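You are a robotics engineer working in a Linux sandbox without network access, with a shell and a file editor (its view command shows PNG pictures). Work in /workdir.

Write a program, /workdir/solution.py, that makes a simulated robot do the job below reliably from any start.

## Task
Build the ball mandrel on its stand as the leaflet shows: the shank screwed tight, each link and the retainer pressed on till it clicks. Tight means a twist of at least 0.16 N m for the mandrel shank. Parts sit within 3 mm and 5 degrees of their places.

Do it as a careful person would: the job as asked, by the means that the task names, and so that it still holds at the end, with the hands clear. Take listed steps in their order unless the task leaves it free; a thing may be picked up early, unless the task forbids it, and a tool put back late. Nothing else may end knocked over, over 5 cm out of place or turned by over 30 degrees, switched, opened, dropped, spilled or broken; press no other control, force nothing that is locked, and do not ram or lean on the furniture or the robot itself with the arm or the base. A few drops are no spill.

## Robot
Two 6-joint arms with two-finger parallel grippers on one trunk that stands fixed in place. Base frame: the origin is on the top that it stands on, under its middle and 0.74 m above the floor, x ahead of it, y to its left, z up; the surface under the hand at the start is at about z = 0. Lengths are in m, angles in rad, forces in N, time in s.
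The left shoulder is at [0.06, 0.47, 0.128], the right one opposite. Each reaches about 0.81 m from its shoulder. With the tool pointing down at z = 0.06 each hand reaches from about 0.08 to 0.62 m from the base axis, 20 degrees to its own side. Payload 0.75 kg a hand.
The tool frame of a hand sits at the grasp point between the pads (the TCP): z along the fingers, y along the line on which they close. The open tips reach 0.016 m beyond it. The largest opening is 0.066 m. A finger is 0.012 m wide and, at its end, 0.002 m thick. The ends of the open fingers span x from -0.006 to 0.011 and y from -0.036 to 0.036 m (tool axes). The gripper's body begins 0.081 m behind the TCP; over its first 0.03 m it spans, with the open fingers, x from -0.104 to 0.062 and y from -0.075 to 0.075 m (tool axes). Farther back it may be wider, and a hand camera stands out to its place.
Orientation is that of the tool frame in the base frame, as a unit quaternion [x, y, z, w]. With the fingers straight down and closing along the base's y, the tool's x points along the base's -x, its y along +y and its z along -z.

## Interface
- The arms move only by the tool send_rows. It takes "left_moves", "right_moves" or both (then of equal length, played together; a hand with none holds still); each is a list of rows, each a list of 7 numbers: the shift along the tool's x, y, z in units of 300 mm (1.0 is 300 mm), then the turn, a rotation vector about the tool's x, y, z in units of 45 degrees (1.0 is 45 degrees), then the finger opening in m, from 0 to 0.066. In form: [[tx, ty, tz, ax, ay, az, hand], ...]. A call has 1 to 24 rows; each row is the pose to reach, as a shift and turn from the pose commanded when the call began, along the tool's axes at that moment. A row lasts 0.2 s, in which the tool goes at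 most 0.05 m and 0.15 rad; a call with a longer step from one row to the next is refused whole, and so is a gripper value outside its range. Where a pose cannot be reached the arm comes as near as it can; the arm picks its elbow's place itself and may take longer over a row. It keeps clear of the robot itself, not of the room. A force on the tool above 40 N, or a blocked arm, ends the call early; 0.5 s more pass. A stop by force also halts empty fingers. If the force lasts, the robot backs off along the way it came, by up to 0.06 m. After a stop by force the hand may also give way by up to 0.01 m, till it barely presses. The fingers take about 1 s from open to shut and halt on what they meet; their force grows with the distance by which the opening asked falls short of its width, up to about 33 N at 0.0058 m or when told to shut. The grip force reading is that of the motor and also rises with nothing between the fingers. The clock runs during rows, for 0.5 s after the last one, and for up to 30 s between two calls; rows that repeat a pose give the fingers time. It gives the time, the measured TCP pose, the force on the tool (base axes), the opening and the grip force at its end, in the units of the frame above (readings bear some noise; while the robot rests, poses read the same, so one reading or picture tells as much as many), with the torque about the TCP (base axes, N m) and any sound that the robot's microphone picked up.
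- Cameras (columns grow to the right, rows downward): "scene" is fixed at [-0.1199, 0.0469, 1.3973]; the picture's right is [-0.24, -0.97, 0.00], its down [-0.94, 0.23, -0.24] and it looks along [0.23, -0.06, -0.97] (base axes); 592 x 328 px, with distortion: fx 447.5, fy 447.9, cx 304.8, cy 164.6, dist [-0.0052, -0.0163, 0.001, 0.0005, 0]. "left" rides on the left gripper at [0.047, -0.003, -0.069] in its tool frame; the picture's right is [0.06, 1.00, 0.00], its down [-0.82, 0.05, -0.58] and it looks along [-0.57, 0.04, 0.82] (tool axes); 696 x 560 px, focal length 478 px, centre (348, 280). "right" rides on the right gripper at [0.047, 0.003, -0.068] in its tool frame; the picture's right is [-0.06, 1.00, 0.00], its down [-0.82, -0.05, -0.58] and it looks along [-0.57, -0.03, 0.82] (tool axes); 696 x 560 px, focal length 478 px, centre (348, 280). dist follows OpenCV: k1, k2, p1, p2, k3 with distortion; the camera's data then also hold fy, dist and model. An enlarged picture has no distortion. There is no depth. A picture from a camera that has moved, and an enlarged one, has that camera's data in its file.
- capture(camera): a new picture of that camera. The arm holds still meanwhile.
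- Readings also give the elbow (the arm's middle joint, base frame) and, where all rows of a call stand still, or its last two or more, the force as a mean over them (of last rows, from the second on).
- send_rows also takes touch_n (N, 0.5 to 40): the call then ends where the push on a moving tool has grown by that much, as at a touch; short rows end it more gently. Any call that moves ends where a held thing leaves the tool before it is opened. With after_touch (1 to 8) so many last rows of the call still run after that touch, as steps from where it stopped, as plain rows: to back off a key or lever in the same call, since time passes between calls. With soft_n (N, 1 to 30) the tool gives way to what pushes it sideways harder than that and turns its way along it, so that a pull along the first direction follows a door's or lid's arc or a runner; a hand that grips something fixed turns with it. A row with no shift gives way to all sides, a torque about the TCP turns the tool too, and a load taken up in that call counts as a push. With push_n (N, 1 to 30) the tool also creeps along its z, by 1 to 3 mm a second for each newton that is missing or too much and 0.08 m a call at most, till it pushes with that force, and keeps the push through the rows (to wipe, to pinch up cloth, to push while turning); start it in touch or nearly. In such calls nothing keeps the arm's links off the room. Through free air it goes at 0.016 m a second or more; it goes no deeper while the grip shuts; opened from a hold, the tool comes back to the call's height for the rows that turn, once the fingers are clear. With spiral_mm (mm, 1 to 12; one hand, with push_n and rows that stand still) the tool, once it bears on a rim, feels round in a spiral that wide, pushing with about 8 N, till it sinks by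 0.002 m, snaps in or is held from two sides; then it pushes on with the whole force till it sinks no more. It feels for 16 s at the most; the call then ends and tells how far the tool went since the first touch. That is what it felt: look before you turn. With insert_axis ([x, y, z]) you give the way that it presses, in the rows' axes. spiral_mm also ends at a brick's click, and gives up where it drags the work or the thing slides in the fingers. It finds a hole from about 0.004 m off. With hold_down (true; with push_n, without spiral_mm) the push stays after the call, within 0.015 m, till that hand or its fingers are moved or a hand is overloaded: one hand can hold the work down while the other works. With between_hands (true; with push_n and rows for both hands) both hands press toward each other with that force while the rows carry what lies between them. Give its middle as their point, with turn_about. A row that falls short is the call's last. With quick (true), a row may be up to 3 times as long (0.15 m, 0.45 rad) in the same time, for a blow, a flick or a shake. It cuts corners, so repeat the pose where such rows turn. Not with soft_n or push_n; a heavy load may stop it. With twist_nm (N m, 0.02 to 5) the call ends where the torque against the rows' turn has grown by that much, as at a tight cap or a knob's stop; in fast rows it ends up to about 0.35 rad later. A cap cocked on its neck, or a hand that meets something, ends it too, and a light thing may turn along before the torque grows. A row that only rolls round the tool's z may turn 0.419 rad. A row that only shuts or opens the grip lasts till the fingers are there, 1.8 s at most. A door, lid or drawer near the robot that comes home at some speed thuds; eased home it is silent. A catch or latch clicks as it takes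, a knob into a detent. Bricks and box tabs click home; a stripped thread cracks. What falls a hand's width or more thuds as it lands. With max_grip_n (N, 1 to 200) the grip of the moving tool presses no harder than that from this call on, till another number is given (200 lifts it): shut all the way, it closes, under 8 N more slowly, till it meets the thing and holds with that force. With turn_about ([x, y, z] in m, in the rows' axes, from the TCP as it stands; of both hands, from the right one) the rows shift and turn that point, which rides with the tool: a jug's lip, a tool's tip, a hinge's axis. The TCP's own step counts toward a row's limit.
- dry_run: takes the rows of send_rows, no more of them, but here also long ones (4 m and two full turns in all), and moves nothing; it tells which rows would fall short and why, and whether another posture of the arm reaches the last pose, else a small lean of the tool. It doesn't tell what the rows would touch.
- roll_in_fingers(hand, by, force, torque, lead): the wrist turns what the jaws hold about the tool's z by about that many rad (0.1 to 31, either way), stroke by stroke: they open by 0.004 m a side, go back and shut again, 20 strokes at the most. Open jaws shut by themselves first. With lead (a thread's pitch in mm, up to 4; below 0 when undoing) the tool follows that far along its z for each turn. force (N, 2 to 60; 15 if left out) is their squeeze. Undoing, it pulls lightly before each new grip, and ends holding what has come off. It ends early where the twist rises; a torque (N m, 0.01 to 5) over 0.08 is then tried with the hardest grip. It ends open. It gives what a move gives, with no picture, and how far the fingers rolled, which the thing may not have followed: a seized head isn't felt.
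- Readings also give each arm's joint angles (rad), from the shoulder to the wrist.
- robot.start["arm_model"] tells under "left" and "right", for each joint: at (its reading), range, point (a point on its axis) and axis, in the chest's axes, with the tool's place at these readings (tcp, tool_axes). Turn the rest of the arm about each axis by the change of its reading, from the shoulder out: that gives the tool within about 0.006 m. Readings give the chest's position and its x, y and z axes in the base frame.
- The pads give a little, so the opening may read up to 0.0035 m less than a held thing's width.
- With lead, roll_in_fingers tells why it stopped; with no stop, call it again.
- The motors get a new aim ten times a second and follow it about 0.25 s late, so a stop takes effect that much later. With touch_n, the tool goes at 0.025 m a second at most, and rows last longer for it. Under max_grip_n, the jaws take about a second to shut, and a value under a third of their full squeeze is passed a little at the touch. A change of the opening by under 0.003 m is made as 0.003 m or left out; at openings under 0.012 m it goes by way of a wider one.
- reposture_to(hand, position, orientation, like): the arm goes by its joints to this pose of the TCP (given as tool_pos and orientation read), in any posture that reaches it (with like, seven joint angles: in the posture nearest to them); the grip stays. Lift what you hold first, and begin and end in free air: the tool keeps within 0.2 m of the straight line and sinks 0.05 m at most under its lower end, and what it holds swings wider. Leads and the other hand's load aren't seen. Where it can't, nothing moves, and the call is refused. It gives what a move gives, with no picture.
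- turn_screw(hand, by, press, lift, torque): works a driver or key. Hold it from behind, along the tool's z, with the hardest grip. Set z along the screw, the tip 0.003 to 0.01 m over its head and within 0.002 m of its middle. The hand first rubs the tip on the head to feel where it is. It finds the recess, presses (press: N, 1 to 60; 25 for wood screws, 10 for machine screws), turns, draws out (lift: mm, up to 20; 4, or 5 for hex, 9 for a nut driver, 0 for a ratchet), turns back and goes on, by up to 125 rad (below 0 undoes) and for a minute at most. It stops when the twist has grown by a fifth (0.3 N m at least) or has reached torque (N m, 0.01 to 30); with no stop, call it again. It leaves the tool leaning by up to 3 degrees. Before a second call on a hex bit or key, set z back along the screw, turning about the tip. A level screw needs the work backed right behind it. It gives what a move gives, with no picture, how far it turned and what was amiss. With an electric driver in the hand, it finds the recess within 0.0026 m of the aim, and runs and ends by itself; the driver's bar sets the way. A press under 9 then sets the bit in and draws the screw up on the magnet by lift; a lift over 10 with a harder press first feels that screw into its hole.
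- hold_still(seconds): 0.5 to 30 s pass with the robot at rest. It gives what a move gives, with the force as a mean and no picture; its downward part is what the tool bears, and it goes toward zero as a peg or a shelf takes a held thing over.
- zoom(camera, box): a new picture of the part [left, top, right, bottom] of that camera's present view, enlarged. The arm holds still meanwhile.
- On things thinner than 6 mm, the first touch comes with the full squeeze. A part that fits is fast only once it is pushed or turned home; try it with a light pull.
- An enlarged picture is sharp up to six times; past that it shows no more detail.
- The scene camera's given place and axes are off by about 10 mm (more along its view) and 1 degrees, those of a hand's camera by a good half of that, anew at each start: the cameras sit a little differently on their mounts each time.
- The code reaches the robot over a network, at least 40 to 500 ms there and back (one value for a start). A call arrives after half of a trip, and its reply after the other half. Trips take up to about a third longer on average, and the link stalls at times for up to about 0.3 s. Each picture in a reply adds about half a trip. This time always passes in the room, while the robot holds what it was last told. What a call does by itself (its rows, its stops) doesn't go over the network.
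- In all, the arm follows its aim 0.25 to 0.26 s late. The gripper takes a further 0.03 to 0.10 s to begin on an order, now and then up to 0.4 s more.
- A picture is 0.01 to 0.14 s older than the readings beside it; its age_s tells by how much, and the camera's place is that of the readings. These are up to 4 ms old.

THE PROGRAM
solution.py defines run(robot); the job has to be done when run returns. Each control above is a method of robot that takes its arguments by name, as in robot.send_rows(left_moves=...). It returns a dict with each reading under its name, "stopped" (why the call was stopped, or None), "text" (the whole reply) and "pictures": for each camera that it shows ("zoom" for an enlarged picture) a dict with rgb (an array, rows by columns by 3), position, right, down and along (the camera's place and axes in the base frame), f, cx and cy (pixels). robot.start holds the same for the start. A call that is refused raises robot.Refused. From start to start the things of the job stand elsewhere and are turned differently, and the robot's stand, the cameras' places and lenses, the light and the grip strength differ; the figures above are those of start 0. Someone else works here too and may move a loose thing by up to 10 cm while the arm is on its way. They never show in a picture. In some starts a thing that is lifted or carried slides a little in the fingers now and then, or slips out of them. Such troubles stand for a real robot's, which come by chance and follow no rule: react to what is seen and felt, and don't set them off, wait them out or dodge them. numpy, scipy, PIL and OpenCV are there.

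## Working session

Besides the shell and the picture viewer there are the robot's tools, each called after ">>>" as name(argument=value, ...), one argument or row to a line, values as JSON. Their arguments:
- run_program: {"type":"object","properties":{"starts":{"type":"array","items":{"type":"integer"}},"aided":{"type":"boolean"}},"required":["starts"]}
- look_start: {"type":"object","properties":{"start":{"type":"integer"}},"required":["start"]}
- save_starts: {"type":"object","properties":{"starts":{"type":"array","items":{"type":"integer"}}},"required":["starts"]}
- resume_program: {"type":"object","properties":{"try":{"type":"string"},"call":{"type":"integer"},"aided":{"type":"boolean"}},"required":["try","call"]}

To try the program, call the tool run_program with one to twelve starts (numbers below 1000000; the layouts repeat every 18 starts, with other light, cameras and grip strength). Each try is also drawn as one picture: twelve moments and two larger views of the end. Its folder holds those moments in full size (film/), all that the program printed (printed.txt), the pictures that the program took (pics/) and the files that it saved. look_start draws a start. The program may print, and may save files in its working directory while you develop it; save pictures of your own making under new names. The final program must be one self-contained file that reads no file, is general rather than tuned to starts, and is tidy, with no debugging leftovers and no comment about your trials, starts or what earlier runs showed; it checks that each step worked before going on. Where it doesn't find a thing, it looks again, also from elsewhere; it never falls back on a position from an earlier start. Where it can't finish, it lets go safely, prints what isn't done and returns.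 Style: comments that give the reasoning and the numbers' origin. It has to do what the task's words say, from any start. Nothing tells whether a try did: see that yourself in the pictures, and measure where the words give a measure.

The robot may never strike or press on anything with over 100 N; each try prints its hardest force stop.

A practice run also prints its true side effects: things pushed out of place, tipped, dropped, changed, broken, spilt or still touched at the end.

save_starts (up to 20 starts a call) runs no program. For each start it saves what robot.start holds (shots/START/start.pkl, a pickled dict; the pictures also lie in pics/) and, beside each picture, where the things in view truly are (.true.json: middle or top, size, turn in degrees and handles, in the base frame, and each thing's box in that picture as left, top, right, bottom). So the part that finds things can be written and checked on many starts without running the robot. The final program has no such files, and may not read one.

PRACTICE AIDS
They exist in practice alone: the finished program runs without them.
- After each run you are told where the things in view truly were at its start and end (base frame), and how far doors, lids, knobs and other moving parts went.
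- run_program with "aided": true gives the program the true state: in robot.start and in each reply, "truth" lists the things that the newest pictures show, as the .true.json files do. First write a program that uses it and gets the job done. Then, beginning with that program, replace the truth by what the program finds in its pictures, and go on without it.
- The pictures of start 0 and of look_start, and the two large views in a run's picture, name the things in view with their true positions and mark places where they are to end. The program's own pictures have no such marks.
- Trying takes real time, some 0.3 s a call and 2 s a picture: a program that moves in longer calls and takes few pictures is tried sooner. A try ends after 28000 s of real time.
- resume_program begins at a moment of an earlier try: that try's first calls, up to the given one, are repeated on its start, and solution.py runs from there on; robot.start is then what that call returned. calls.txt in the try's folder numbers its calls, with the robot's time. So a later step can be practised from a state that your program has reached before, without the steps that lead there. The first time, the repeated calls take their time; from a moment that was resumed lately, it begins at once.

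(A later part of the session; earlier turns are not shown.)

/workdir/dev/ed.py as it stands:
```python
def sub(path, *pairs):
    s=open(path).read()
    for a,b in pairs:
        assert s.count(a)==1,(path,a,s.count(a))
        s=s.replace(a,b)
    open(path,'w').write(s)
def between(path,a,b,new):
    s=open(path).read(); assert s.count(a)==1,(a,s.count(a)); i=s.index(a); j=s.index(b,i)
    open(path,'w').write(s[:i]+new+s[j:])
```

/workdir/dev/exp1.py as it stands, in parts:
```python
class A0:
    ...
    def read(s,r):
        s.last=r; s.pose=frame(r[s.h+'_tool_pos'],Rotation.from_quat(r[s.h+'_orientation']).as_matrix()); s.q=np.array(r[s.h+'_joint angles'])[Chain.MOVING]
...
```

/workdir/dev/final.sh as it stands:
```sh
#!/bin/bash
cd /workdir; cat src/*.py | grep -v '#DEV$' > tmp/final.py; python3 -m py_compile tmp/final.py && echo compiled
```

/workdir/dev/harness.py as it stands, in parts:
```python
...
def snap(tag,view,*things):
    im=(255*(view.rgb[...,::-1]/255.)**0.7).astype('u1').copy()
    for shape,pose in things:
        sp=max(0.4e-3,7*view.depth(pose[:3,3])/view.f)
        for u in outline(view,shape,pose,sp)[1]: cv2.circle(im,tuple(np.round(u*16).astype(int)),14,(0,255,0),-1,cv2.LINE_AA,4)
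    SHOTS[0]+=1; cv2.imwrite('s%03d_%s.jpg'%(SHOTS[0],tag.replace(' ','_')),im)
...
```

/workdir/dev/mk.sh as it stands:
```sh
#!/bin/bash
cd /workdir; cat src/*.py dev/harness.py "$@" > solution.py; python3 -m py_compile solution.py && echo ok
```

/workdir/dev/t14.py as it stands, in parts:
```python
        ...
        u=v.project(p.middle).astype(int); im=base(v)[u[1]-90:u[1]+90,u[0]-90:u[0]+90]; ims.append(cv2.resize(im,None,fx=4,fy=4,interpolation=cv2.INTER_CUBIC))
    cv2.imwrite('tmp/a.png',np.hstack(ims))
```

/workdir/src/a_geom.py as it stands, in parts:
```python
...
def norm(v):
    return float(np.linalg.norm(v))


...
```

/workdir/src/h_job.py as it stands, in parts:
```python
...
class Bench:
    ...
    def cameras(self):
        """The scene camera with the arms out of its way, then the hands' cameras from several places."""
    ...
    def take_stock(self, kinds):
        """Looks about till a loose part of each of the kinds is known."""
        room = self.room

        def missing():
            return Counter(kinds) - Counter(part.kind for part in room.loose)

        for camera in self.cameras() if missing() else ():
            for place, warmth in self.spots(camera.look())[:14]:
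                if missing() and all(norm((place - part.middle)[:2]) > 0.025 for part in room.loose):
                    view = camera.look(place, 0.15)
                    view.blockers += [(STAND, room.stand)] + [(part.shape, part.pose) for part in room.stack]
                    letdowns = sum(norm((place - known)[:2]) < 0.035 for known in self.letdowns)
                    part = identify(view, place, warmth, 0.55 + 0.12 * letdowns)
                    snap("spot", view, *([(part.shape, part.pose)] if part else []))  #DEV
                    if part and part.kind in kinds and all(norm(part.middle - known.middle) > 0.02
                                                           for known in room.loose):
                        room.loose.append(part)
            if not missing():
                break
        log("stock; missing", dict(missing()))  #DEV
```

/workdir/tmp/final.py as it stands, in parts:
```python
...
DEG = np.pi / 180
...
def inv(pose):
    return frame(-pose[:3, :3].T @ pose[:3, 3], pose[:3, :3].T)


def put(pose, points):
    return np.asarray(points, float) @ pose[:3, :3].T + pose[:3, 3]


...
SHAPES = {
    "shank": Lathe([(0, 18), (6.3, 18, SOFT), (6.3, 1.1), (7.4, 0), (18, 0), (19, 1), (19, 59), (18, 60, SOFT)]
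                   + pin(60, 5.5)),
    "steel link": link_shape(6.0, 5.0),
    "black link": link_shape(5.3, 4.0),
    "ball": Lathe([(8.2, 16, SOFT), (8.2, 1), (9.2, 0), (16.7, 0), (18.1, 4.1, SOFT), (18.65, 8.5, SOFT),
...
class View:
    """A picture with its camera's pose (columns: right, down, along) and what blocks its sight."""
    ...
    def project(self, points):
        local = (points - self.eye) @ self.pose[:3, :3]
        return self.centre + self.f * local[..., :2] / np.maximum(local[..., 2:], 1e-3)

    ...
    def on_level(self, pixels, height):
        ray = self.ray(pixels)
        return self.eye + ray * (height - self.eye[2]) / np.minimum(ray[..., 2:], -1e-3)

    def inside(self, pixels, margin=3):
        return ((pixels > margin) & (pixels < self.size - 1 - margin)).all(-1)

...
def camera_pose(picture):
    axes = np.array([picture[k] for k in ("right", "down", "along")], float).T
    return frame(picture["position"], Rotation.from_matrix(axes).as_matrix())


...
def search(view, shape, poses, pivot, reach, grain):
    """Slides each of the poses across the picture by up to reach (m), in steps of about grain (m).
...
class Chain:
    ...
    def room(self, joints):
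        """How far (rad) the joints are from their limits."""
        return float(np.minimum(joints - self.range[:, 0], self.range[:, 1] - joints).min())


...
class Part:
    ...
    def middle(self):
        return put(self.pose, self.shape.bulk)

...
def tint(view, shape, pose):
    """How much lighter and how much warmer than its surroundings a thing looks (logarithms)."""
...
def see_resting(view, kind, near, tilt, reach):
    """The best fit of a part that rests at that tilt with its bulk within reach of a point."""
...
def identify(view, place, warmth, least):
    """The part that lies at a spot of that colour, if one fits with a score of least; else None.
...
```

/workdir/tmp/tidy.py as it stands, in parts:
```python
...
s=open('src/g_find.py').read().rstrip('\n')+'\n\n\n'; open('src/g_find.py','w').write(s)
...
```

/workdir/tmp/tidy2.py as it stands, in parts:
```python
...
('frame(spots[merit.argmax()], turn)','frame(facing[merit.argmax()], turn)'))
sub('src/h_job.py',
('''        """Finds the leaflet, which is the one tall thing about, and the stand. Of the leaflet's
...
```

View /workdir/runs/036_start89/film.png

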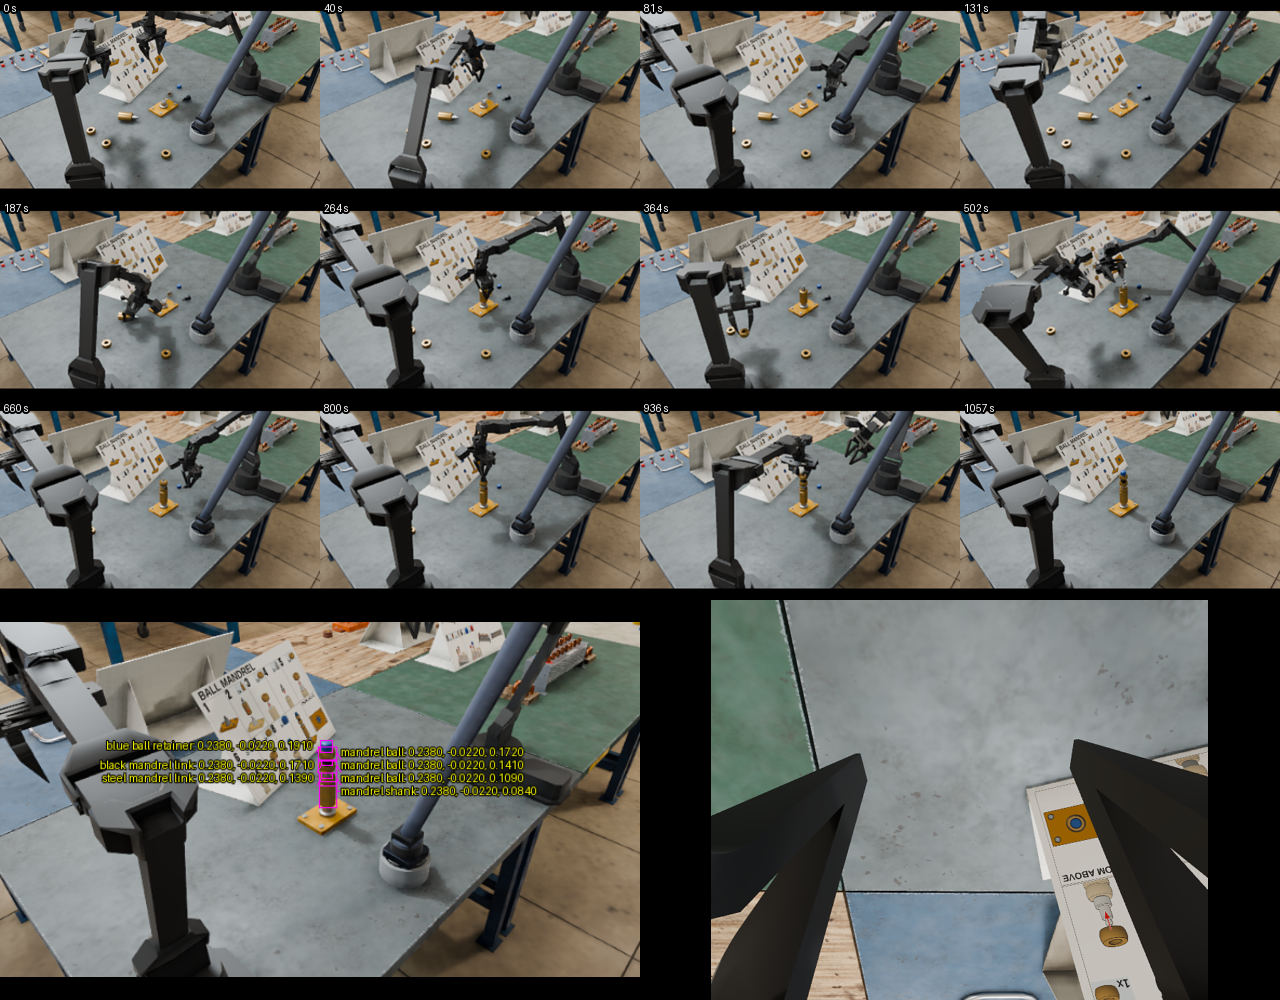

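```bash
cd /workdir && for d in runs/036_start*; do cmp solution.py $d/solution.py || echo differs $d; done; ls runs/036_start89 runs/036_start89/film; python3 dev/lint.py solution.py | tail -8; grep -c "DEV\|log(\|snap(" solution.py; grep -n "open(\|import " solution.py; python3 -c "
from PIL import Image; print(Image.open('runs/036_start89/film.png').size)"
```

```text
runs/036_start89:
calls.txt
film
film.png
pics
printed.txt
solution.py

runs/036_start89/film:
00_0s.png
01_40s.png
02_81s.png
03_131s.png
04_187s.png
05_264s.png
06_364s.png
07_502s.png
08_660s.png
09_800s.png
10_936s.png
11_1057s.png
unused top {'run'}
attrs only stored set()
edges unused {'eye'}
hides unused {'eye'}
edges unused {'eye', 'spacing'}
take_off unused {'lean'}
screw unused {'lean'}
3
15:from collections import Counter, namedtuple
16:from itertools import islice, product
18:import cv2
19:import numpy as np
20:from scipy.optimize import least_squares
21:from scipy.spatial import ConvexHull
22:from scipy.spatial.distance import cdist
23:from scipy.spatial.transform import Rotation
(1280, 1000)
```

>>> run_program(
  starts=[98,99,100,101,102,104,116,117,118,119,120,122],
)

```text
start 98: the program ran to its end; ended at 906 s after 565 calls; force stops 0; side effects: none; picture: runs/037_start98/film.png
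truly, at the start (base frame, m): mandrel ball middle [0.383, 0.201, 0.009], turned -112.0 degrees; mandrel ball middle [0.32, 0.112, 0.009], turned 90.0 degrees; mandrel ball middle [0.133, 0.167, 0.009], turned 134.0 degrees; mandrel shank middle [0.112, -0.09, 0.019], turned 170.0 degrees; steel mandrel link middle [0.158, -0.179, 0.01], turned -73.0 degrees; black mandrel link middle [0.355, -0.2, 0.01], turned -30.0 degrees; blue ball retainer middle [0.443, -0.202, 0.009], turned 120.0 degrees; leaflet middle [0.576, 0.056, 0.133], turned -89.0 degrees
truly, at the end (base frame, m): mandrel ball middle [0.288, -0.072, 0.141], turned -79.0 degrees; mandrel ball middle [0.288, -0.072, 0.172], turned 20.0 degrees; mandrel ball middle [0.288, -0.072, 0.109], turned -56.0 degrees; mandrel shank middle [0.288, -0.072, 0.084], turned -16.0 degrees; steel mandrel link middle [0.288, -0.072, 0.139], turned -16.0 degrees; black mandrel link middle [0.288, -0.072, 0.171], turned -23.0 degrees; blue ball retainer middle [0.288, -0.072, 0.191], turned 91.0 degrees
The shank came tight at 0.30 N m.
The shank is home.
The ball is home.
The steel link is home.
The ball is home.
The black link is home.
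The ball is home.
The retainer is home.
The mandrel is built.

start 99: the program ran to its end; ended at 944 s after 586 calls; force stops 0; side effects: none; picture: runs/037_start99/film.png
truly, at the start (base frame, m): mandrel ball middle [0.05, 0.172, 0.009], turned 120.0 degrees; mandrel ball middle [0.09, 0.286, 0.009], turned -95.0 degrees; mandrel ball middle [0.119, 0.168, 0.009], turned -83.0 degrees; mandrel shank middle [0.139, -0.021, 0.019], turned 120.0 degrees; steel mandrel link middle [0.26, -0.082, 0.01], turned 134.0 degrees; black mandrel link middle [0.26, -0.002, 0.01], turned 46.0 degrees; blue ball retainer middle [0.127, -0.161, 0.009], turned -96.0 degrees; leaflet middle [0.556, -0.057, 0.133], turned -106.0 degrees
truly, at the end (base frame, m): mandrel ball middle [0.238, 0.077, 0.141], turned -56.0 degrees; mandrel ball middle [0.238, 0.078, 0.109], turned 75.0 degrees; mandrel ball middle [0.238, 0.078, 0.172], turned 131.0 degrees; mandrel shank middle [0.238, 0.078, 0.084], turned -39.0 degrees; steel mandrel link middle [0.238, 0.078, 0.139], turned -43.0 degrees; black mandrel link middle [0.238, 0.078, 0.171], turned -26.0 degrees; blue ball retainer middle [0.238, 0.078, 0.191], turned 93.0 degrees
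The shank came tight at 0.32 N m.
The shank is home.
The ball is home.
The steel link is home.
The ball is home.
The black link is home.
The ball is home.
The retainer is home.
The mandrel is built.

start 100: the program ran to its end; ended at 825 s after 540 calls; force stops 0; side effects: none; picture: runs/037_start100/film.png
truly, at the start (base frame, m): mandrel ball middle [0.085, 0.224, 0.009], turned 128.0 degrees; mandrel ball middle [0.005, 0.091, 0.009], turned 146.0 degrees; mandrel ball middle [0.224, 0.112, 0.009], turned -123.0 degrees; mandrel shank middle [0.331, 0.256, 0.019], turned 132.0 degrees; steel mandrel link middle [0.183, -0.208, 0.01], turned -54.0 degrees; black mandrel link middle [0.148, -0.266, 0.01], turned 175.0 degrees; blue ball retainer middle [0.295, -0.202, 0.009], turned -25.0 degrees; leaflet middle [0.476, -0.078, 0.133], turned -95.0 degrees
truly, at the end (base frame, m): mandrel ball middle [0.188, -0.072, 0.109], turned -27.0 degrees; mandrel ball middle [0.188, -0.072, 0.172], turned 117.0 degrees; mandrel ball middle [0.188, -0.072, 0.141], turned 22.0 degrees; mandrel shank middle [0.188, -0.072, 0.084], turned 36.0 degrees; steel mandrel link middle [0.188, -0.072, 0.139], turned -11.0 degrees; black mandrel link middle [0.188, -0.072, 0.171], turned -8.0 degrees; blue ball retainer middle [0.188, -0.072, 0.191], turned 150.0 degrees
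The shank came tight at 0.33 N m.
The shank is home.
The ball is home.
The steel link is home.
The ball is home.
The black link is home.
The ball is home.
The retainer is home.
The mandrel is built.

start 101: the program ran to its end; ended at 1604 s after 1017 calls; force stops 0; side effects: none; picture: runs/037_start101/film.png
truly, at the start (base frame, m): mandrel ball middle [0.484, 0.211, 0.009], turned -32.0 degrees; mandrel ball middle [0.347, -0.174, 0.009], turned -18.0 degrees; mandrel ball middle [0.151, 0.006, 0.009], turned -74.0 degrees; mandrel shank middle [0.238, 0.232, 0.019], turned 21.0 degrees; steel mandrel link middle [0.26, -0.256, 0.01], turned 35.0 degrees; black mandrel link middle [0.299, 0.039, 0.01], turned 162.0 degrees; blue ball retainer middle [0.408, -0.154, 0.009], turned -8.0 degrees; leaflet middle [0.555, -0.178, 0.133], turned -96.0 degrees
truly, at the end (base frame, m): mandrel ball middle [0.484, 0.211, 0.009], turned -32.0 degrees; mandrel ball middle [0.347, -0.174, 0.009], turned -18.0 degrees; mandrel ball middle [0.288, -0.072, 0.109], turned -9.0 degrees; mandrel shank middle [0.288, -0.072, 0.084], turned 179.0 degrees; steel mandrel link middle [0.26, -0.256, 0.01], turned 35.0 degrees; black mandrel link middle [0.299, 0.039, 0.01], turned 162.0 degrees; blue ball retainer middle [0.408, -0.154, 0.009], turned -8.0 degrees; leaflet middle [0.555, -0.178, 0.133], turned -96.0 degrees
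The shank came tight at 0.28 N m.
The shank is home.
The ball is home.
Once more: the steel link is nowhere to be seen.
Once more: the steel link is nowhere to be seen.
Stopped: the steel link is nowhere to be seen. Not done: steel link, ball, black link, ball, retainer.

start 102: the program ran to its end; ended at 947 s after 528 calls; force stops 0; side effects: none; picture: runs/037_start102/film.png
truly, at the start (base frame, m): mandrel ball middle [0.255, 0.24, 0.009], turned 49.0 degrees; mandrel ball middle [0.376, -0.154, 0.009], turned -152.0 degrees; mandrel ball middle [0.407, 0.252, 0.009], turned -46.0 degrees; mandrel shank middle [0.18, 0.095, 0.019], turned -139.0 degrees; steel mandrel link middle [0.384, 0.104, 0.01], turned -4.0 degrees; black mandrel link middle [0.252, -0.152, 0.01], turned 15.0 degrees; blue ball retainer middle [0.072, -0.266, 0.009], turned 17.0 degrees; leaflet middle [0.625, 0.05, 0.133], turned -87.0 degrees
truly, at the end (base frame, m): mandrel ball middle [0.288, 0.028, 0.109], turned -161.0 degrees; mandrel ball middle [0.288, 0.028, 0.172], turned -68.0 degrees; mandrel ball middle [0.288, 0.028, 0.141], turned -132.0 degrees; mandrel shank middle [0.288, 0.028, 0.084], turned 24.0 degrees; steel mandrel link middle [0.288, 0.028, 0.139], turned -153.0 degrees; black mandrel link middle [0.288, 0.028, 0.171], turned 175.0 degrees; blue ball retainer middle [0.288, 0.028, 0.191], turned -153.0 degrees
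The shank came tight at 0.33 N m.
The shank is home.
The ball is home.
The steel link is home.
The ball is home.
The black link is home.
The ball is home.
The retainer is home.
The mandrel is built.

start 104: the program ran to its end; ended at 818 s after 568 calls; force stops 0; side effects: none; picture: runs/037_start104/film.png
truly, at the start (base frame, m): mandrel ball middle [0.452, -0.143, 0.009], turned 170.0 degrees; mandrel ball middle [0.409, 0.124, 0.009], turned 146.0 degrees; mandrel ball middle [0.505, -0.309, 0.009], turned 165.0 degrees; mandrel shank middle [0.553, -0.068, 0.019], turned 38.0 degrees; steel mandrel link middle [0.45, 0.251, 0.01], turned 0.0 degrees; black mandrel link middle [0.434, 0.302, 0.01], turned 13.0 degrees; blue ball retainer middle [0.316, 0.125, 0.009], turned 141.0 degrees; leaflet middle [0.18, 0.048, 0.133], turned 90.0 degrees
truly, at the end (base frame, m): mandrel ball middle [0.412, -0.028, 0.141], turned 130.0 degrees; mandrel ball middle [0.412, -0.028, 0.172], turned -123.0 degrees; mandrel ball middle [0.412, -0.028, 0.109], turned -116.0 degrees; mandrel shank middle [0.412, -0.028, 0.084], turned -56.0 degrees; steel mandrel link middle [0.412, -0.028, 0.139], turned 59.0 degrees; black mandrel link middle [0.412, -0.028, 0.171], turned 57.0 degrees; blue ball retainer middle [0.412, -0.028, 0.191], turned 116.0 degrees
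The shank came tight at 0.28 N m.
The shank is home.
The ball is home.
The steel link is home.
The ball is home.
Once more: the right arm was stopped on its way.
The black link is home.
The ball is home.
The retainer is home.
The mandrel is built.

start 116: the program ran to its end; ended at 906 s after 596 calls; force stops 0; side effects: none; picture: runs/037_start116/film.png
truly, at the start (base frame, m): mandrel ball middle [0.383, 0.201, 0.009], turned -112.0 degrees; mandrel ball middle [0.32, 0.112, 0.009], turned 90.0 degrees; mandrel ball middle [0.133, 0.167, 0.009], turned 134.0 degrees; mandrel shank middle [0.112, -0.09, 0.019], turned 170.0 degrees; steel mandrel link middle [0.158, -0.179, 0.01], turned -73.0 degrees; black mandrel link middle [0.355, -0.2, 0.01], turned -30.0 degrees; blue ball retainer middle [0.443, -0.202, 0.009], turned 120.0 degrees; leaflet middle [0.576, 0.056, 0.133], turned -89.0 degrees
truly, at the end (base frame, m): mandrel ball middle [0.288, -0.072, 0.141], turned -78.0 degrees; mandrel ball middle [0.288, -0.072, 0.172], turned 20.0 degrees; mandrel ball middle [0.288, -0.072, 0.109], turned -56.0 degrees; mandrel shank middle [0.288, -0.072, 0.084], turned 162.0 degrees; steel mandrel link middle [0.288, -0.072, 0.139], turned -17.0 degrees; black mandrel link middle [0.288, -0.072, 0.171], turned -28.0 degrees; blue ball retainer middle [0.288, -0.072, 0.191], turned 91.0 degrees
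The shank came tight at 0.29 N m.
The shank is home.
The ball is home.
The steel link is home.
The ball is home.
The black link is home.
The ball is home.
The retainer is home.
The mandrel is built.

start 117: the program ran to its end; ended at 1002 s after 559 calls; force stops 0; side effects: none; picture: runs/037_start117/film.png
truly, at the start (base frame, m): mandrel ball middle [0.05, 0.172, 0.009], turned 120.0 degrees; mandrel ball middle [0.09, 0.286, 0.009], turned -95.0 degrees; mandrel ball middle [0.119, 0.168, 0.009], turned -83.0 degrees; mandrel shank middle [0.139, -0.021, 0.019], turned 120.0 degrees; steel mandrel link middle [0.26, -0.082, 0.01], turned 134.0 degrees; black mandrel link middle [0.26, -0.002, 0.01], turned 46.0 degrees; blue ball retainer middle [0.127, -0.161, 0.009], turned -96.0 degrees; leaflet middle [0.556, -0.056, 0.133], turned -106.0 degrees
truly, at the end (base frame, m): mandrel ball middle [0.238, 0.078, 0.141], turned -45.0 degrees; mandrel ball middle [0.238, 0.078, 0.109], turned 85.0 degrees; mandrel ball middle [0.238, 0.078, 0.172], turned 141.0 degrees; mandrel shank middle [0.238, 0.078, 0.084], turned -38.0 degrees; steel mandrel link middle [0.238, 0.078, 0.139], turned -42.0 degrees; black mandrel link middle [0.238, 0.078, 0.171], turned -55.0 degrees; blue ball retainer middle [0.238, 0.078, 0.191], turned 51.0 degrees
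The shank came tight at 0.28 N m.
The shank is home.
The ball is home.
The steel link is home.
The ball is home.
The black link is home.
The ball is home.
The retainer is home.
The mandrel is built.

start 118: the program ran to its end; ended at 864 s after 568 calls; force stops 0; side effects: none; picture: runs/037_start118/film.png
truly, at the start (base frame, m): mandrel ball middle [0.085, 0.224, 0.009], turned 128.0 degrees; mandrel ball middle [0.005, 0.091, 0.009], turned 146.0 degrees; mandrel ball middle [0.224, 0.112, 0.009], turned -123.0 degrees; mandrel shank middle [0.331, 0.256, 0.019], turned 132.0 degrees; steel mandrel link middle [0.183, -0.208, 0.01], turned -54.0 degrees; black mandrel link middle [0.148, -0.266, 0.01], turned 175.0 degrees; blue ball retainer middle [0.295, -0.202, 0.009], turned -25.0 degrees; leaflet middle [0.476, -0.078, 0.133], turned -95.0 degrees
truly, at the end (base frame, m): mandrel ball middle [0.188, -0.073, 0.109], turned -26.0 degrees; mandrel ball middle [0.188, -0.072, 0.172], turned 106.0 degrees; mandrel ball middle [0.188, -0.072, 0.141], turned 22.0 degrees; mandrel shank middle [0.188, -0.072, 0.084], turned 33.0 degrees; steel mandrel link middle [0.188, -0.072, 0.139], turned -15.0 degrees; black mandrel link middle [0.188, -0.072, 0.171], turned -7.0 degrees; blue ball retainer middle [0.188, -0.072, 0.191], turned 149.0 degrees
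The shank came tight at 0.31 N m.
The shank is home.
The ball is home.
The steel link is home.
The ball is home.
The black link is home.
The ball is home.
The retainer is home.
The mandrel is built.

start 119: the program ran to its end; ended at 1010 s after 570 calls; force stops 0; side effects: none; picture: runs/037_start119/film.png
truly, at the start (base frame, m): mandrel ball middle [0.484, 0.211, 0.009], turned -32.0 degrees; mandrel ball middle [0.347, -0.174, 0.009], turned -18.0 degrees; mandrel ball middle [0.151, 0.006, 0.009], turned -74.0 degrees; mandrel shank middle [0.238, 0.232, 0.019], turned 21.0 degrees; steel mandrel link middle [0.26, -0.256, 0.01], turned 35.0 degrees; black mandrel link middle [0.299, 0.039, 0.01], turned 162.0 degrees; blue ball retainer middle [0.408, -0.154, 0.009], turned -8.0 degrees; leaflet middle [0.555, -0.178, 0.133], turned -96.0 degrees
truly, at the end (base frame, m): mandrel ball middle [0.288, -0.072, 0.172], turned -118.0 degrees; mandrel ball middle [0.288, -0.072, 0.109], turned -62.0 degrees; mandrel ball middle [0.288, -0.072, 0.141], turned -37.0 degrees; mandrel shank middle [0.288, -0.072, 0.084], turned -172.0 degrees; steel mandrel link middle [0.288, -0.072, 0.139], turned 153.0 degrees; black mandrel link middle [0.288, -0.072, 0.171], turned 150.0 degrees; blue ball retainer middle [0.288, -0.072, 0.191], turned 6.0 degrees; leaflet middle [0.555, -0.178, 0.133], turned -96.0 degrees
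The shank came tight at 0.50 N m.
The shank is home.
The ball is home.
Once more: the steel link slipped out of the fingers.
The steel link is home.
Once more: the ball slipped out of the fingers.
The ball is home.
The black link is home.
The ball is home.
The retainer is home.
The mandrel is built.

start 120: the program ran to its end; ended at 920 s after 586 calls; force stops 0; side effects: none; picture: runs/037_start120/film.png
truly, at the start (base frame, m): mandrel ball middle [0.255, 0.24, 0.009], turned 49.0 degrees; mandrel ball middle [0.376, -0.154, 0.009], turned -152.0 degrees; mandrel ball middle [0.407, 0.252, 0.009], turned -46.0 degrees; mandrel shank middle [0.18, 0.095, 0.019], turned -139.0 degrees; steel mandrel link middle [0.384, 0.104, 0.01], turned -4.0 degrees; black mandrel link middle [0.252, -0.152, 0.01], turned 15.0 degrees; blue ball retainer middle [0.072, -0.266, 0.009], turned 17.0 degrees; leaflet middle [0.625, 0.05, 0.133], turned -87.0 degrees
truly, at the end (base frame, m): mandrel ball middle [0.288, 0.028, 0.109], turned -162.0 degrees; mandrel ball middle [0.288, 0.028, 0.172], turned -77.0 degrees; mandrel ball middle [0.288, 0.028, 0.141], turned -137.0 degrees; mandrel shank middle [0.288, 0.028, 0.084], turned 20.0 degrees; steel mandrel link middle [0.288, 0.028, 0.139], turned -149.0 degrees; black mandrel link middle [0.288, 0.028, 0.171], turned -36.0 degrees; blue ball retainer middle [0.288, 0.028, 0.191], turned -164.0 degrees
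The shank came tight at 0.26 N m.
The shank is home.
The ball is home.
The steel link is home.
Once more: the ball slipped out of the fingers.
The ball is home.
The black link is home.
The ball is home.
The retainer is home.
The mandrel is built.

start 122: the program ran to its end; ended at 1056 s after 595 calls; force stops 0; side effects: none; picture: runs/037_start122/film.png
truly, at the start (base frame, m): mandrel ball middle [0.452, -0.143, 0.009], turned 170.0 degrees; mandrel ball middle [0.409, 0.124, 0.009], turned 146.0 degrees; mandrel ball middle [0.505, -0.309, 0.009], turned 165.0 degrees; mandrel shank middle [0.553, -0.068, 0.019], turned 38.0 degrees; steel mandrel link middle [0.45, 0.251, 0.01], turned 0.0 degrees; black mandrel link middle [0.434, 0.302, 0.01], turned 13.0 degrees; blue ball retainer middle [0.316, 0.125, 0.009], turned 141.0 degrees; leaflet middle [0.18, 0.048, 0.133], turned 90.0 degrees
truly, at the end (base frame, m): mandrel ball middle [0.412, -0.028, 0.141], turned 124.0 degrees; mandrel ball middle [0.412, -0.028, 0.172], turned -109.0 degrees; mandrel ball middle [0.412, -0.027, 0.109], turned -116.0 degrees; mandrel shank middle [0.412, -0.028, 0.084], turned -69.0 degrees; steel mandrel link middle [0.412, -0.028, 0.139], turned 59.0 degrees; black mandrel link middle [0.412, -0.028, 0.171], turned 49.0 degrees; blue ball retainer middle [0.412, -0.028, 0.191], turned -73.0 degrees
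The shank came tight at 0.30 N m.
The shank is home.
The ball is home.
The steel link is home.
Once more: the ball is no longer where it was.
The ball is home.
Once more: the right arm was stopped on its way.
The black link is home.
The ball is home.
The retainer is home.
The mandrel is built.
```

```bash
cd /workdir && grep -n "DEV\|log(\|snap(" solution.py
```

```text
1011:    light = np.log(view.smooth.min(2) + 10)
1074:        change = np.log((colours + 12) / (ground + 12.0))
1104:    thing, around = (np.log(view.smooth[pixels] + 12) for pixels in (inside > 0, (away > 3 * MM) & (away < 0.025)))
```

```bash
cd /workdir && ls runs/037_start101/pics | wc -l; ls runs/037_start101/pics | head -60 | tr '\n' ' '; head -40 runs/037_start101/calls.txt | cut -c1-200; cat runs/037_start101/pics/$(ls runs/037_start101/pics | grep json | sed -n 20p)
```

```text
1372
000_left.json 000_left.png 000_right.json 000_right.png 000_scene.json 000_scene.png 004_scene.json 004_scene.png 005_zoom.json 005_zoom.png 009_left.json 009_left.png 012_left.json 012_left.png 016_left.json 016_left.png 017_scene.json 017_scene.png 023_right.json 023_right.png 027_right.json 027_right.png 033_left.json 033_left.png 037_left.json 037_left.png 042_left.json 042_left.png 047_left.json 047_left.png 051_left.json 051_left.png 057_right.json 057_right.png 061_right.json 061_right.png 066_right.json 066_right.png 071_right.json 071_right.png 074_right.json 074_right.png 078_zoom.json 078_zoom.png 079_scene.json 079_scene.png 080_zoom.json 080_zoom.png 081_zoom.json 081_zoom.png 082_zoom.json 082_zoom.png 083_zoom.json 083_zoom.png 085_zoom.json 085_zoom.png 086_zoom.json 086_zoom.png 087_zoom.json 087_zoom.png 1 4.5 s send_rows
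2 8.8 s send_rows
3 8.9 s capture
4 11.2 s zoom
5 12.0 s dry_run
6 14.6 s send_rows
7 14.7 s capture
8 15.8 s dry_run
9 18.1 s send_rows
10 18.2 s capture
11 19.2 s dry_run
12 23.1 s send_rows
13 23.2 s capture
14 24.2 s capture
15 26.5 s dry_run
16 30.7 s send_rows
17 30.8 s dry_run
18 33.5 s send_rows
19 33.6 s capture
20 34.6 s dry_run
21 36.8 s send_rows
22 36.9 s capture
23 37.7 s dry_run
24 40.5 s send_rows
25 40.7 s dry_run
26 45.3 s send_rows
27 45.5 s capture
28 45.9 s dry_run
29 51.0 s send_rows
30 51.1 s capture
31 51.6 s dry_run
32 57.1 s send_rows
33 59.5 s send_rows
34 59.7 s capture
35 60.3 s dry_run
36 65.8 s send_rows
37 67.2 s send_rows
38 67.3 s capture
39 68.0 s dry_run
40 73.0 s send_rows
{"position": [0.1176, -0.1613, 0.1628], "right": [-0.4703, 0.8809, 0.0531], "down": [0.5389, 0.2391, 0.8077], "along": [0.6988, 0.4085, -0.5872], "f": 478.2, "cx": 348.0, "cy": 280.0, "age_s": 0.039}
```

```bash
cd /workdir && grep -n -i "stop\|reach\|block" runs/037_start104/calls.txt runs/037_start122/calls.txt | cut -c1-260 | head -20
```

```text
(no output)
```

View /workdir/runs/037_start101/film.png

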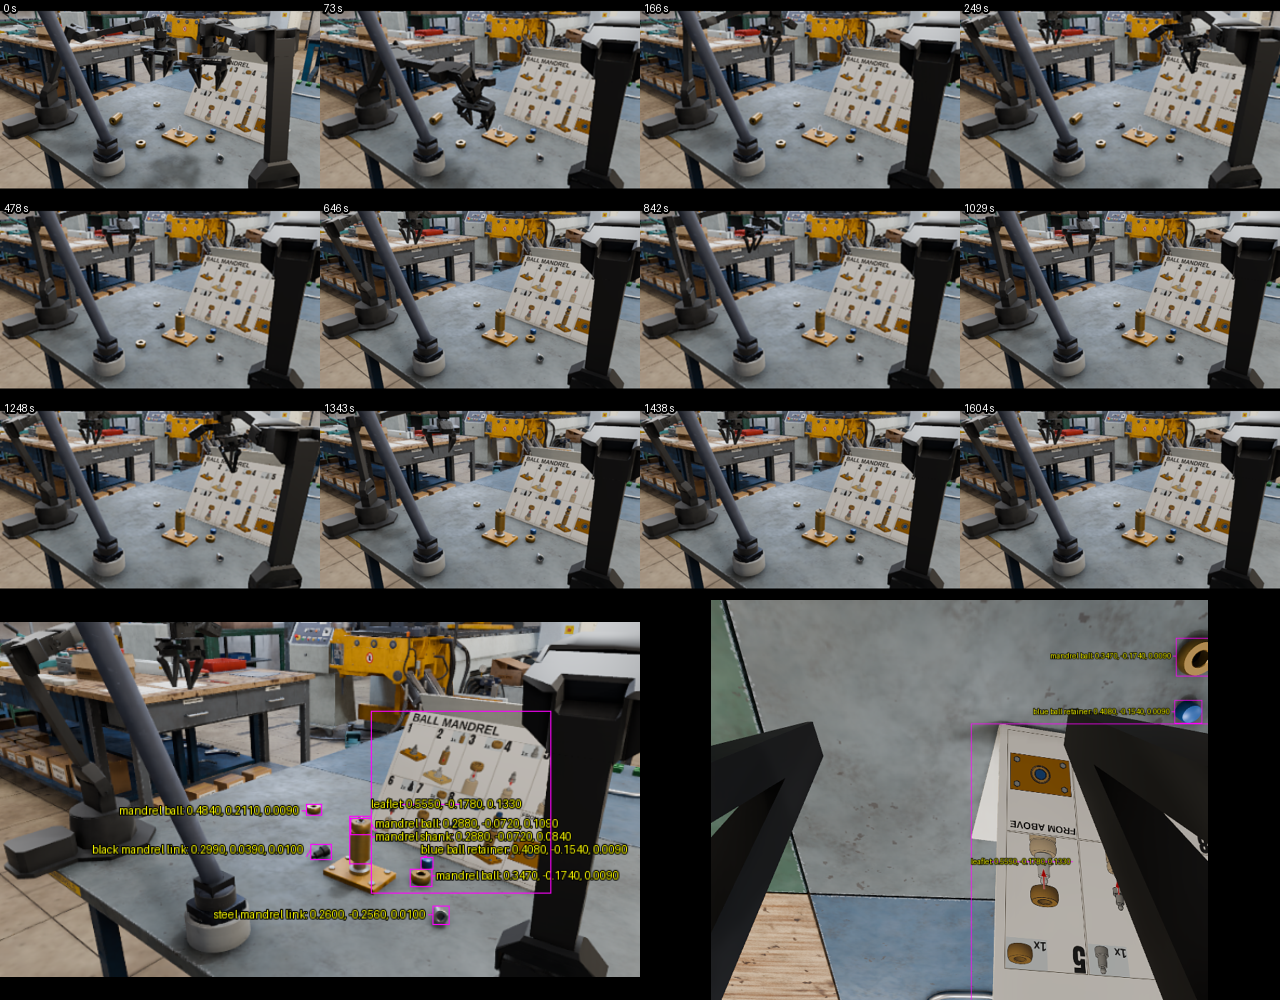

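```bash
cd /workdir && cat > dev/t20.py <<'EOF'
import sys,json,glob,os
exec(open('tmp/final.py').read())
from PIL import Image
def load(p):
    d=json.load(open(p)); d['rgb']=np.array(Image.open(p[:-5]+'.png').convert('RGB')); return d
run=sys.argv[1]; P=np.array(eval(sys.argv[2])); lo,hi=int(sys.argv[3]),int(sys.argv[4])
tiles=[]
for p in sorted(glob.glob('runs/%s/pics/*.json'%run),key=lambda p:int(os.path.basename(p).split('_')[0])):
    n=int(os.path.basename(p).split('_')[0])
    if not lo<=n<=hi: continue
    d=json.load(open(p)); c=camera_pose(d); l=put(inv(c),P)
    u=np.array([d['cx'],d['cy']])+d['f']*l[:2]/l[2]
    v=View(load(p))
    if l[2]>0 and v.inside(u,-20):
        print(os.path.basename(p),u.round(),v.size,round(d['f']),round(l[2],2))
        r=int(0.06*d['f']/l[2]); im=Image.fromarray(v.rgb).crop((u[0]-r,u[1]-r,u[0]+r,u[1]+r)).resize((240,240),Image.BICUBIC)
        a=np.array(im); cv2.putText(a,os.path.basename(p)[:-5],(2,14),0,0.5,(255,255,0)); tiles.append(a)
tiles=tiles[:20]; tiles+=[0*tiles[0]]*(-len(tiles)%5)
Image.fromarray(np.vstack([np.hstack(tiles[k:k+5]) for k in range(0,len(tiles),5)])).save('tmp/a.png')
EOF
python3 dev/t20.py 037_start101 "[0.26,-0.256,0.01]" 78 220
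```

```text
078_zoom.json [510. 255.] [592 328] 1279 0.82
079_scene.json [407. 269.] [592 328] 448 0.82
083_zoom.json [382. 305.] [592 328] 2006 0.82
085_zoom.json [303. 144.] [592 328] 1747 0.82
100_left.json [ 94. 537.] [696 560] 478 0.56
105_zoom.json [384. 464.] [696 560] 1955 0.56
122_left.json [554. 532.] [696 560] 478 0.55
132_scene.json [407. 269.] [592 328] 448 0.82
146_right.json [401.  98.] [696 560] 478 0.36
158_right.json [252.  11.] [696 560] 478 0.33
165_right.json [411.  89.] [696 560] 478 0.35
173_scene.json [407. 269.] [592 328] 448 0.82
175_zoom.json [493. 130.] [592 328] 1498 0.82
```

View /workdir/tmp/a.png

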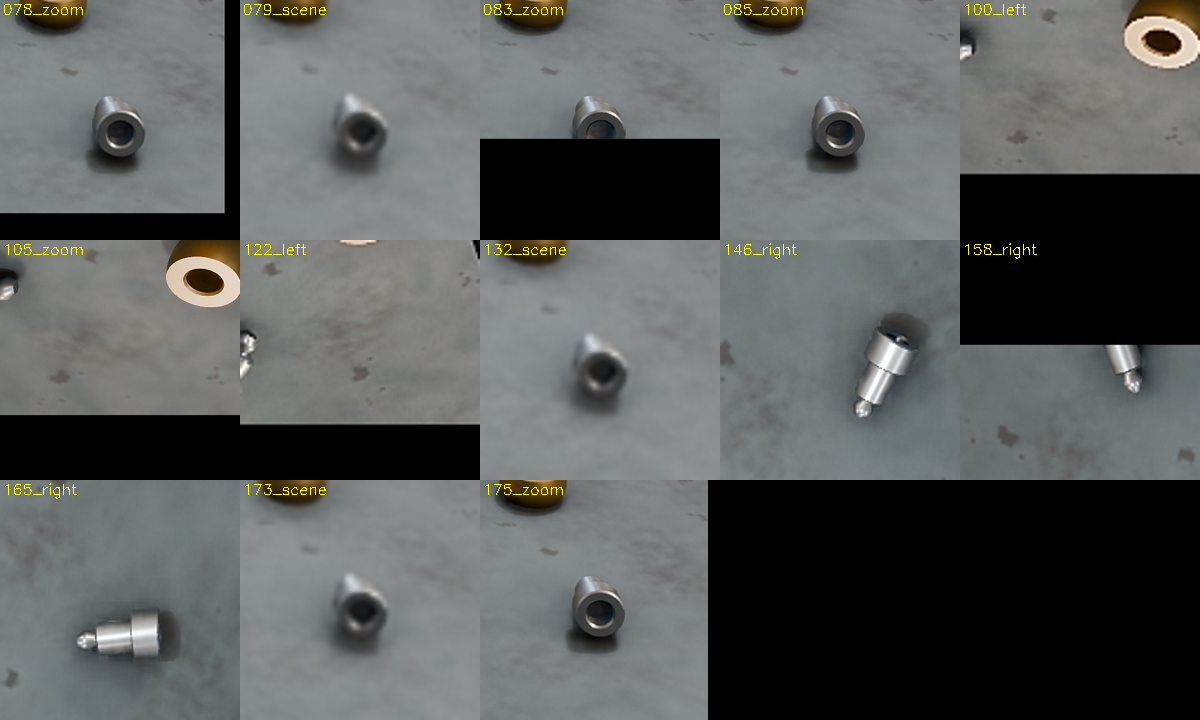

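```bash
cd /workdir && cat > dev/t21.py <<'EOF'
import sys,json,glob,os
exec(open('tmp/final.py').read())
from PIL import Image
def load(p):
    d=json.load(open(p)); d['rgb']=np.array(Image.open(p[:-5]+'.png').convert('RGB')); return d
for name,P in (('085_zoom',[0.26,-0.256,0.01]),('146_right',[0.26,-0.256,0.01]),('165_right',[0.26,-0.256,0.01]),('078_zoom',[0.299,0.039,0.01])):
    v=View(load('runs/037_start101/pics/%s.json'%name)); P=np.array(P)
    if 'right' in name: P=v.on_level(v.project(P)+[12,8],0.01)
    p=identify(v,P,0.0,0.55)
    fit=see_resting(v,'steel link',P,103,0.02)
    print(name,p and (p.kind,p.middle.round(3),round(p.tilt/DEG),round(p.yaw/DEG)),'lying fit',round(fit.score,2),np.round(tint(v,SHAPES['steel link'],fit.pose),2))
EOF
python3 dev/t21.py
python3 - <<'EOF'
import glob,re,numpy as np,collections
S=collections.defaultdict(list); I=collections.defaultdict(list)
for f in glob.glob('/workdir/runs/03[0-5]*/log.txt'):
    kind=None
    for l in open(f):
        m=re.search(r' pick (.*?) (left|right)',l)
        if m: kind=m.group(1); k=0
        if '  loose ' in l and kind:
            w=l.split()
            try:
                if float(w[3])>0.4: S[kind,k].append((float(w[-2]),float(w[-1]),f.split('/')[-2]))
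            except ValueError: pass
            k+=1
        m=re.search(r'identified (\w+ link) .*\[ *([-0-9.]+) +([-0-9.]+) *\]$',l.strip())
        if m: I[m.group(1)].append(float(m.group(2)))
for k in sorted(S):
    a=np.array([s[:2] for s in S[k]]); print(k,len(a),'light',np.percentile(a[:,0],[0,5,50,95,100]).round(2),'warm',np.percentile(a[:,1],[0,5,50,95,100]).round(2))
for k in I: print(k,len(I[k]),np.sort(I[k]).round(2)[:8],np.sort(I[k]).round(2)[-8:])
EOF
```

```text
085_zoom ('black link', array([ 0.254, -0.256,  0.011]), 103, 34) lying fit 0.74 [-0.3   0.03]
146_right ('steel link', array([ 0.243, -0.243,  0.011]), 103, 36) lying fit 0.55 [0.46 0.04]
165_right ('steel link', array([ 0.248, -0.245,  0.011]), 103, 37) lying fit 0.7 [0.43 0.05]
078_zoom ('black link', array([0.307, 0.04 , 0.011]), 103, 162) lying fit 0.75 [-0.65  0.05]
('ball', 0) 120 light [-0.51 -0.23  0.07  0.36  0.5 ] warm [0.66 0.71 0.88 1.07 1.22]
('ball', 1) 118 light [-0.53 -0.29  0.05  0.38  0.5 ] warm [0.66 0.74 0.9  1.07 1.28]
('black link', 0) 42 light [-1.08 -0.98 -0.72 -0.42 -0.32] warm [-0.11 -0.09 -0.02  0.03  0.06]
('black link', 1) 42 light [-1.34 -1.08 -0.86 -0.58 -0.51] warm [-0.1  -0.1  -0.03  0.03  0.04]
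('retainer', 0) 36 light [-0.41 -0.33 -0.04  0.08  0.09] warm [-1.48 -1.41 -1.15 -0.98 -0.95]
('retainer', 1) 35 light [-0.6  -0.47 -0.25 -0.    0.05] warm [-1.52 -1.47 -1.18 -0.91 -0.75]
('shank', 0) 57 light [-0.41 -0.33  0.09  0.35  0.45] warm [0.52 0.58 0.74 0.88 0.92]
('shank', 1) 53 light [-0.43 -0.34  0.06  0.26  0.33] warm [0.58 0.62 0.79 0.97 0.99]
('steel link', 0) 48 light [-0.07  0.05  0.18  0.56  0.68] warm [-0.06 -0.02  0.02  0.07  0.09]
('steel link', 1) 48 light [-0.13 -0.09  0.08  0.36  0.54] warm [-0.07 -0.04  0.02  0.08  0.09]
black link 44 [-0.99 -0.98 -0.97 -0.92 -0.92 -0.92 -0.91 -0.91] [-0.56 -0.55 -0.55 -0.54 -0.53 -0.5  -0.49 -0.3 ]
steel link 49 [-0.16 -0.14 -0.14 -0.05 -0.04  0.04  0.05  0.06] [0.32 0.35 0.37 0.37 0.39 0.41 0.42 0.45]
```

```bash
cd /workdir && cat > tmp/e3.py <<'EOF'
import sys; sys.path.insert(0,'dev')
from ed import *
sub('src/h_job.py',
('''        """Looks about till a loose part of each of the kinds is known."""
''','''        """Looks about till a loose part of each of the kinds is known. If there are too many of a kind,
        those are looked at again: seen end-on, with its dark socket, the steel link passes for the black one."""
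'''),
('''        for camera in self.cameras() if missing() else ():
''','''        def settled(place, within):
            surplus = Counter(part.kind for part in room.loose) - Counter(kinds)
            return any(norm((place - part.middle)[:2]) < within and part.kind not in surplus for part in room.loose)

        for camera in self.cameras() if missing() else ():
'''),
('''                if missing() and all(norm((place - part.middle)[:2]) > 0.025 for part in room.loose):
''','''                if missing() and not settled(place, 0.025):
'''),
('''                    if part and part.kind in kinds and all(norm(part.middle - known.middle) > 0.02
                                                           for known in room.loose):
                        room.loose.append(part)
''','''                    if part and part.kind in kinds and not settled(part.middle, 0.02):
                        room.loose = [known for known in room.loose if norm(part.middle - known.middle) > 0.02] + [part]
'''))
EOF
python3 tmp/e3.py && bash dev/mk.sh
```

```text
ok
```

>>> run_program(
  starts=[101,104,122],
)

```text
start 101: the program ran to its end; ended at 874 s after 598 calls; force stops 0; side effects: none; picture: runs/038_start101/film.png
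truly, at the start (base frame, m): mandrel ball middle [0.484, 0.211, 0.009], turned -32.0 degrees; mandrel ball middle [0.347, -0.174, 0.009], turned -18.0 degrees; mandrel ball middle [0.151, 0.006, 0.009], turned -74.0 degrees; mandrel shank middle [0.238, 0.232, 0.019], turned 21.0 degrees; steel mandrel link middle [0.26, -0.256, 0.01], turned 35.0 degrees; black mandrel link middle [0.299, 0.039, 0.01], turned 162.0 degrees; blue ball retainer middle [0.408, -0.154, 0.009], turned -8.0 degrees; leaflet middle [0.555, -0.178, 0.133], turned -96.0 degrees
truly, at the end (base frame, m): mandrel ball middle [0.288, -0.072, 0.172], turned -117.0 degrees; mandrel ball middle [0.288, -0.072, 0.109], turned -63.0 degrees; mandrel ball middle [0.288, -0.072, 0.141], turned -44.0 degrees; mandrel shank middle [0.288, -0.072, 0.084], turned -177.0 degrees; steel mandrel link middle [0.288, -0.072, 0.139], turned 145.0 degrees; black mandrel link middle [0.288, -0.072, 0.171], turned -26.0 degrees; blue ball retainer middle [0.288, -0.072, 0.191], turned 8.0 degrees; leaflet middle [0.555, -0.178, 0.133], turned -96.0 degrees
The shank came tight at 0.32 N m.
The shank is home.
The ball is home.
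The steel link is home.
The ball is home.
The black link is home.
The ball is home.
The retainer is home.
The mandrel is built.

start 104: the program ran to its end; ended at 847 s after 612 calls; force stops 0; side effects: none; picture: runs/038_start104/film.png
truly, at the start (base frame, m): mandrel ball middle [0.452, -0.143, 0.009], turned 170.0 degrees; mandrel ball middle [0.409, 0.124, 0.009], turned 146.0 degrees; mandrel ball middle [0.505, -0.309, 0.009], turned 165.0 degrees; mandrel shank middle [0.553, -0.068, 0.019], turned 38.0 degrees; steel mandrel link middle [0.45, 0.251, 0.01], turned 0.0 degrees; black mandrel link middle [0.434, 0.302, 0.01], turned 13.0 degrees; blue ball retainer middle [0.316, 0.125, 0.009], turned 141.0 degrees; leaflet middle [0.18, 0.048, 0.133], turned 90.0 degrees
truly, at the end (base frame, m): mandrel ball middle [0.412, -0.028, 0.141], turned 131.0 degrees; mandrel ball middle [0.412, -0.028, 0.172], turned -141.0 degrees; mandrel ball middle [0.412, -0.027, 0.109], turned -116.0 degrees; mandrel shank middle [0.412, -0.028, 0.084], turned -36.0 degrees; steel mandrel link middle [0.412, -0.028, 0.139], turned 57.0 degrees; black mandrel link middle [0.412, -0.028, 0.171], turned 50.0 degrees; blue ball retainer middle [0.412, -0.028, 0.191], turned 116.0 degrees
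The shank came tight at 0.33 N m.
The shank is home.
The ball is home.
The steel link is home.
The ball is home.
The black link is home.
The ball is home.
The retainer is home.
The mandrel is built.

start 122: the program ran to its end; ended at 902 s after 755 calls; force stops 0; side effects: none; picture: runs/038_start122/film.png
truly, at the start (base frame, m): mandrel ball middle [0.452, -0.143, 0.009], turned 170.0 degrees; mandrel ball middle [0.409, 0.124, 0.009], turned 146.0 degrees; mandrel ball middle [0.505, -0.309, 0.009], turned 165.0 degrees; mandrel shank middle [0.553, -0.068, 0.019], turned 38.0 degrees; steel mandrel link middle [0.45, 0.251, 0.01], turned 0.0 degrees; black mandrel link middle [0.434, 0.302, 0.01], turned 13.0 degrees; blue ball retainer middle [0.316, 0.125, 0.009], turned 141.0 degrees; leaflet middle [0.18, 0.048, 0.133], turned 90.0 degrees
truly, at the end (base frame, m): mandrel ball middle [0.412, -0.028, 0.141], turned 129.0 degrees; mandrel ball middle [0.409, 0.124, 0.009], turned 146.0 degrees; mandrel ball middle [0.412, -0.027, 0.109], turned -116.0 degrees; mandrel shank middle [0.412, -0.028, 0.084], turned -71.0 degrees; steel mandrel link middle [0.412, -0.028, 0.139], turned 57.0 degrees; black mandrel link middle [0.412, -0.028, 0.172], turned 48.0 degrees; blue ball retainer middle [0.316, 0.125, 0.009], turned 141.0 degrees; leaflet middle [0.18, 0.048, 0.133], turned 90.0 degrees
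The shank came tight at 0.33 N m.
The shank is home.
The ball is home.
The steel link is home.
The ball is home.
Once more: there is no way to the black link from above.
While clearing up: there is no way home for the right arm.
While clearing up: there is no way home for the right arm.
Once more: there is no way to the black link from above.
While clearing up: there is no way home for the right arm.
While clearing up: there is no way home for the right arm.
Once more: there is no way to the black link from above.
While clearing up: there is no way home for the right arm.
While clearing up: there is no way home for the right arm.
Once more: there is no way to the black link from above.
While clearing up: there is no way home for the right arm.
While clearing up: there is no way home for the right arm.
Once more: there is no way to the black link from above.
While clearing up: there is no way home for the right arm.
While clearing up: there is no way home for the right arm.
Once more: there is no way to the black link from above.
While clearing up: there is no way home for the right arm.
While clearing up: there is no way home for the right arm.
Once more: there is no way to the black link from above.
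While clearing up: there is no way home for the right arm.
While clearing up: there is no way home for the right arm.
Stopped: there is no way to the black link from above. Not done: black link, ball, retainer.
While clearing up: there is no way home for the right arm.
While clearing up: there is no way home for the right arm.
```

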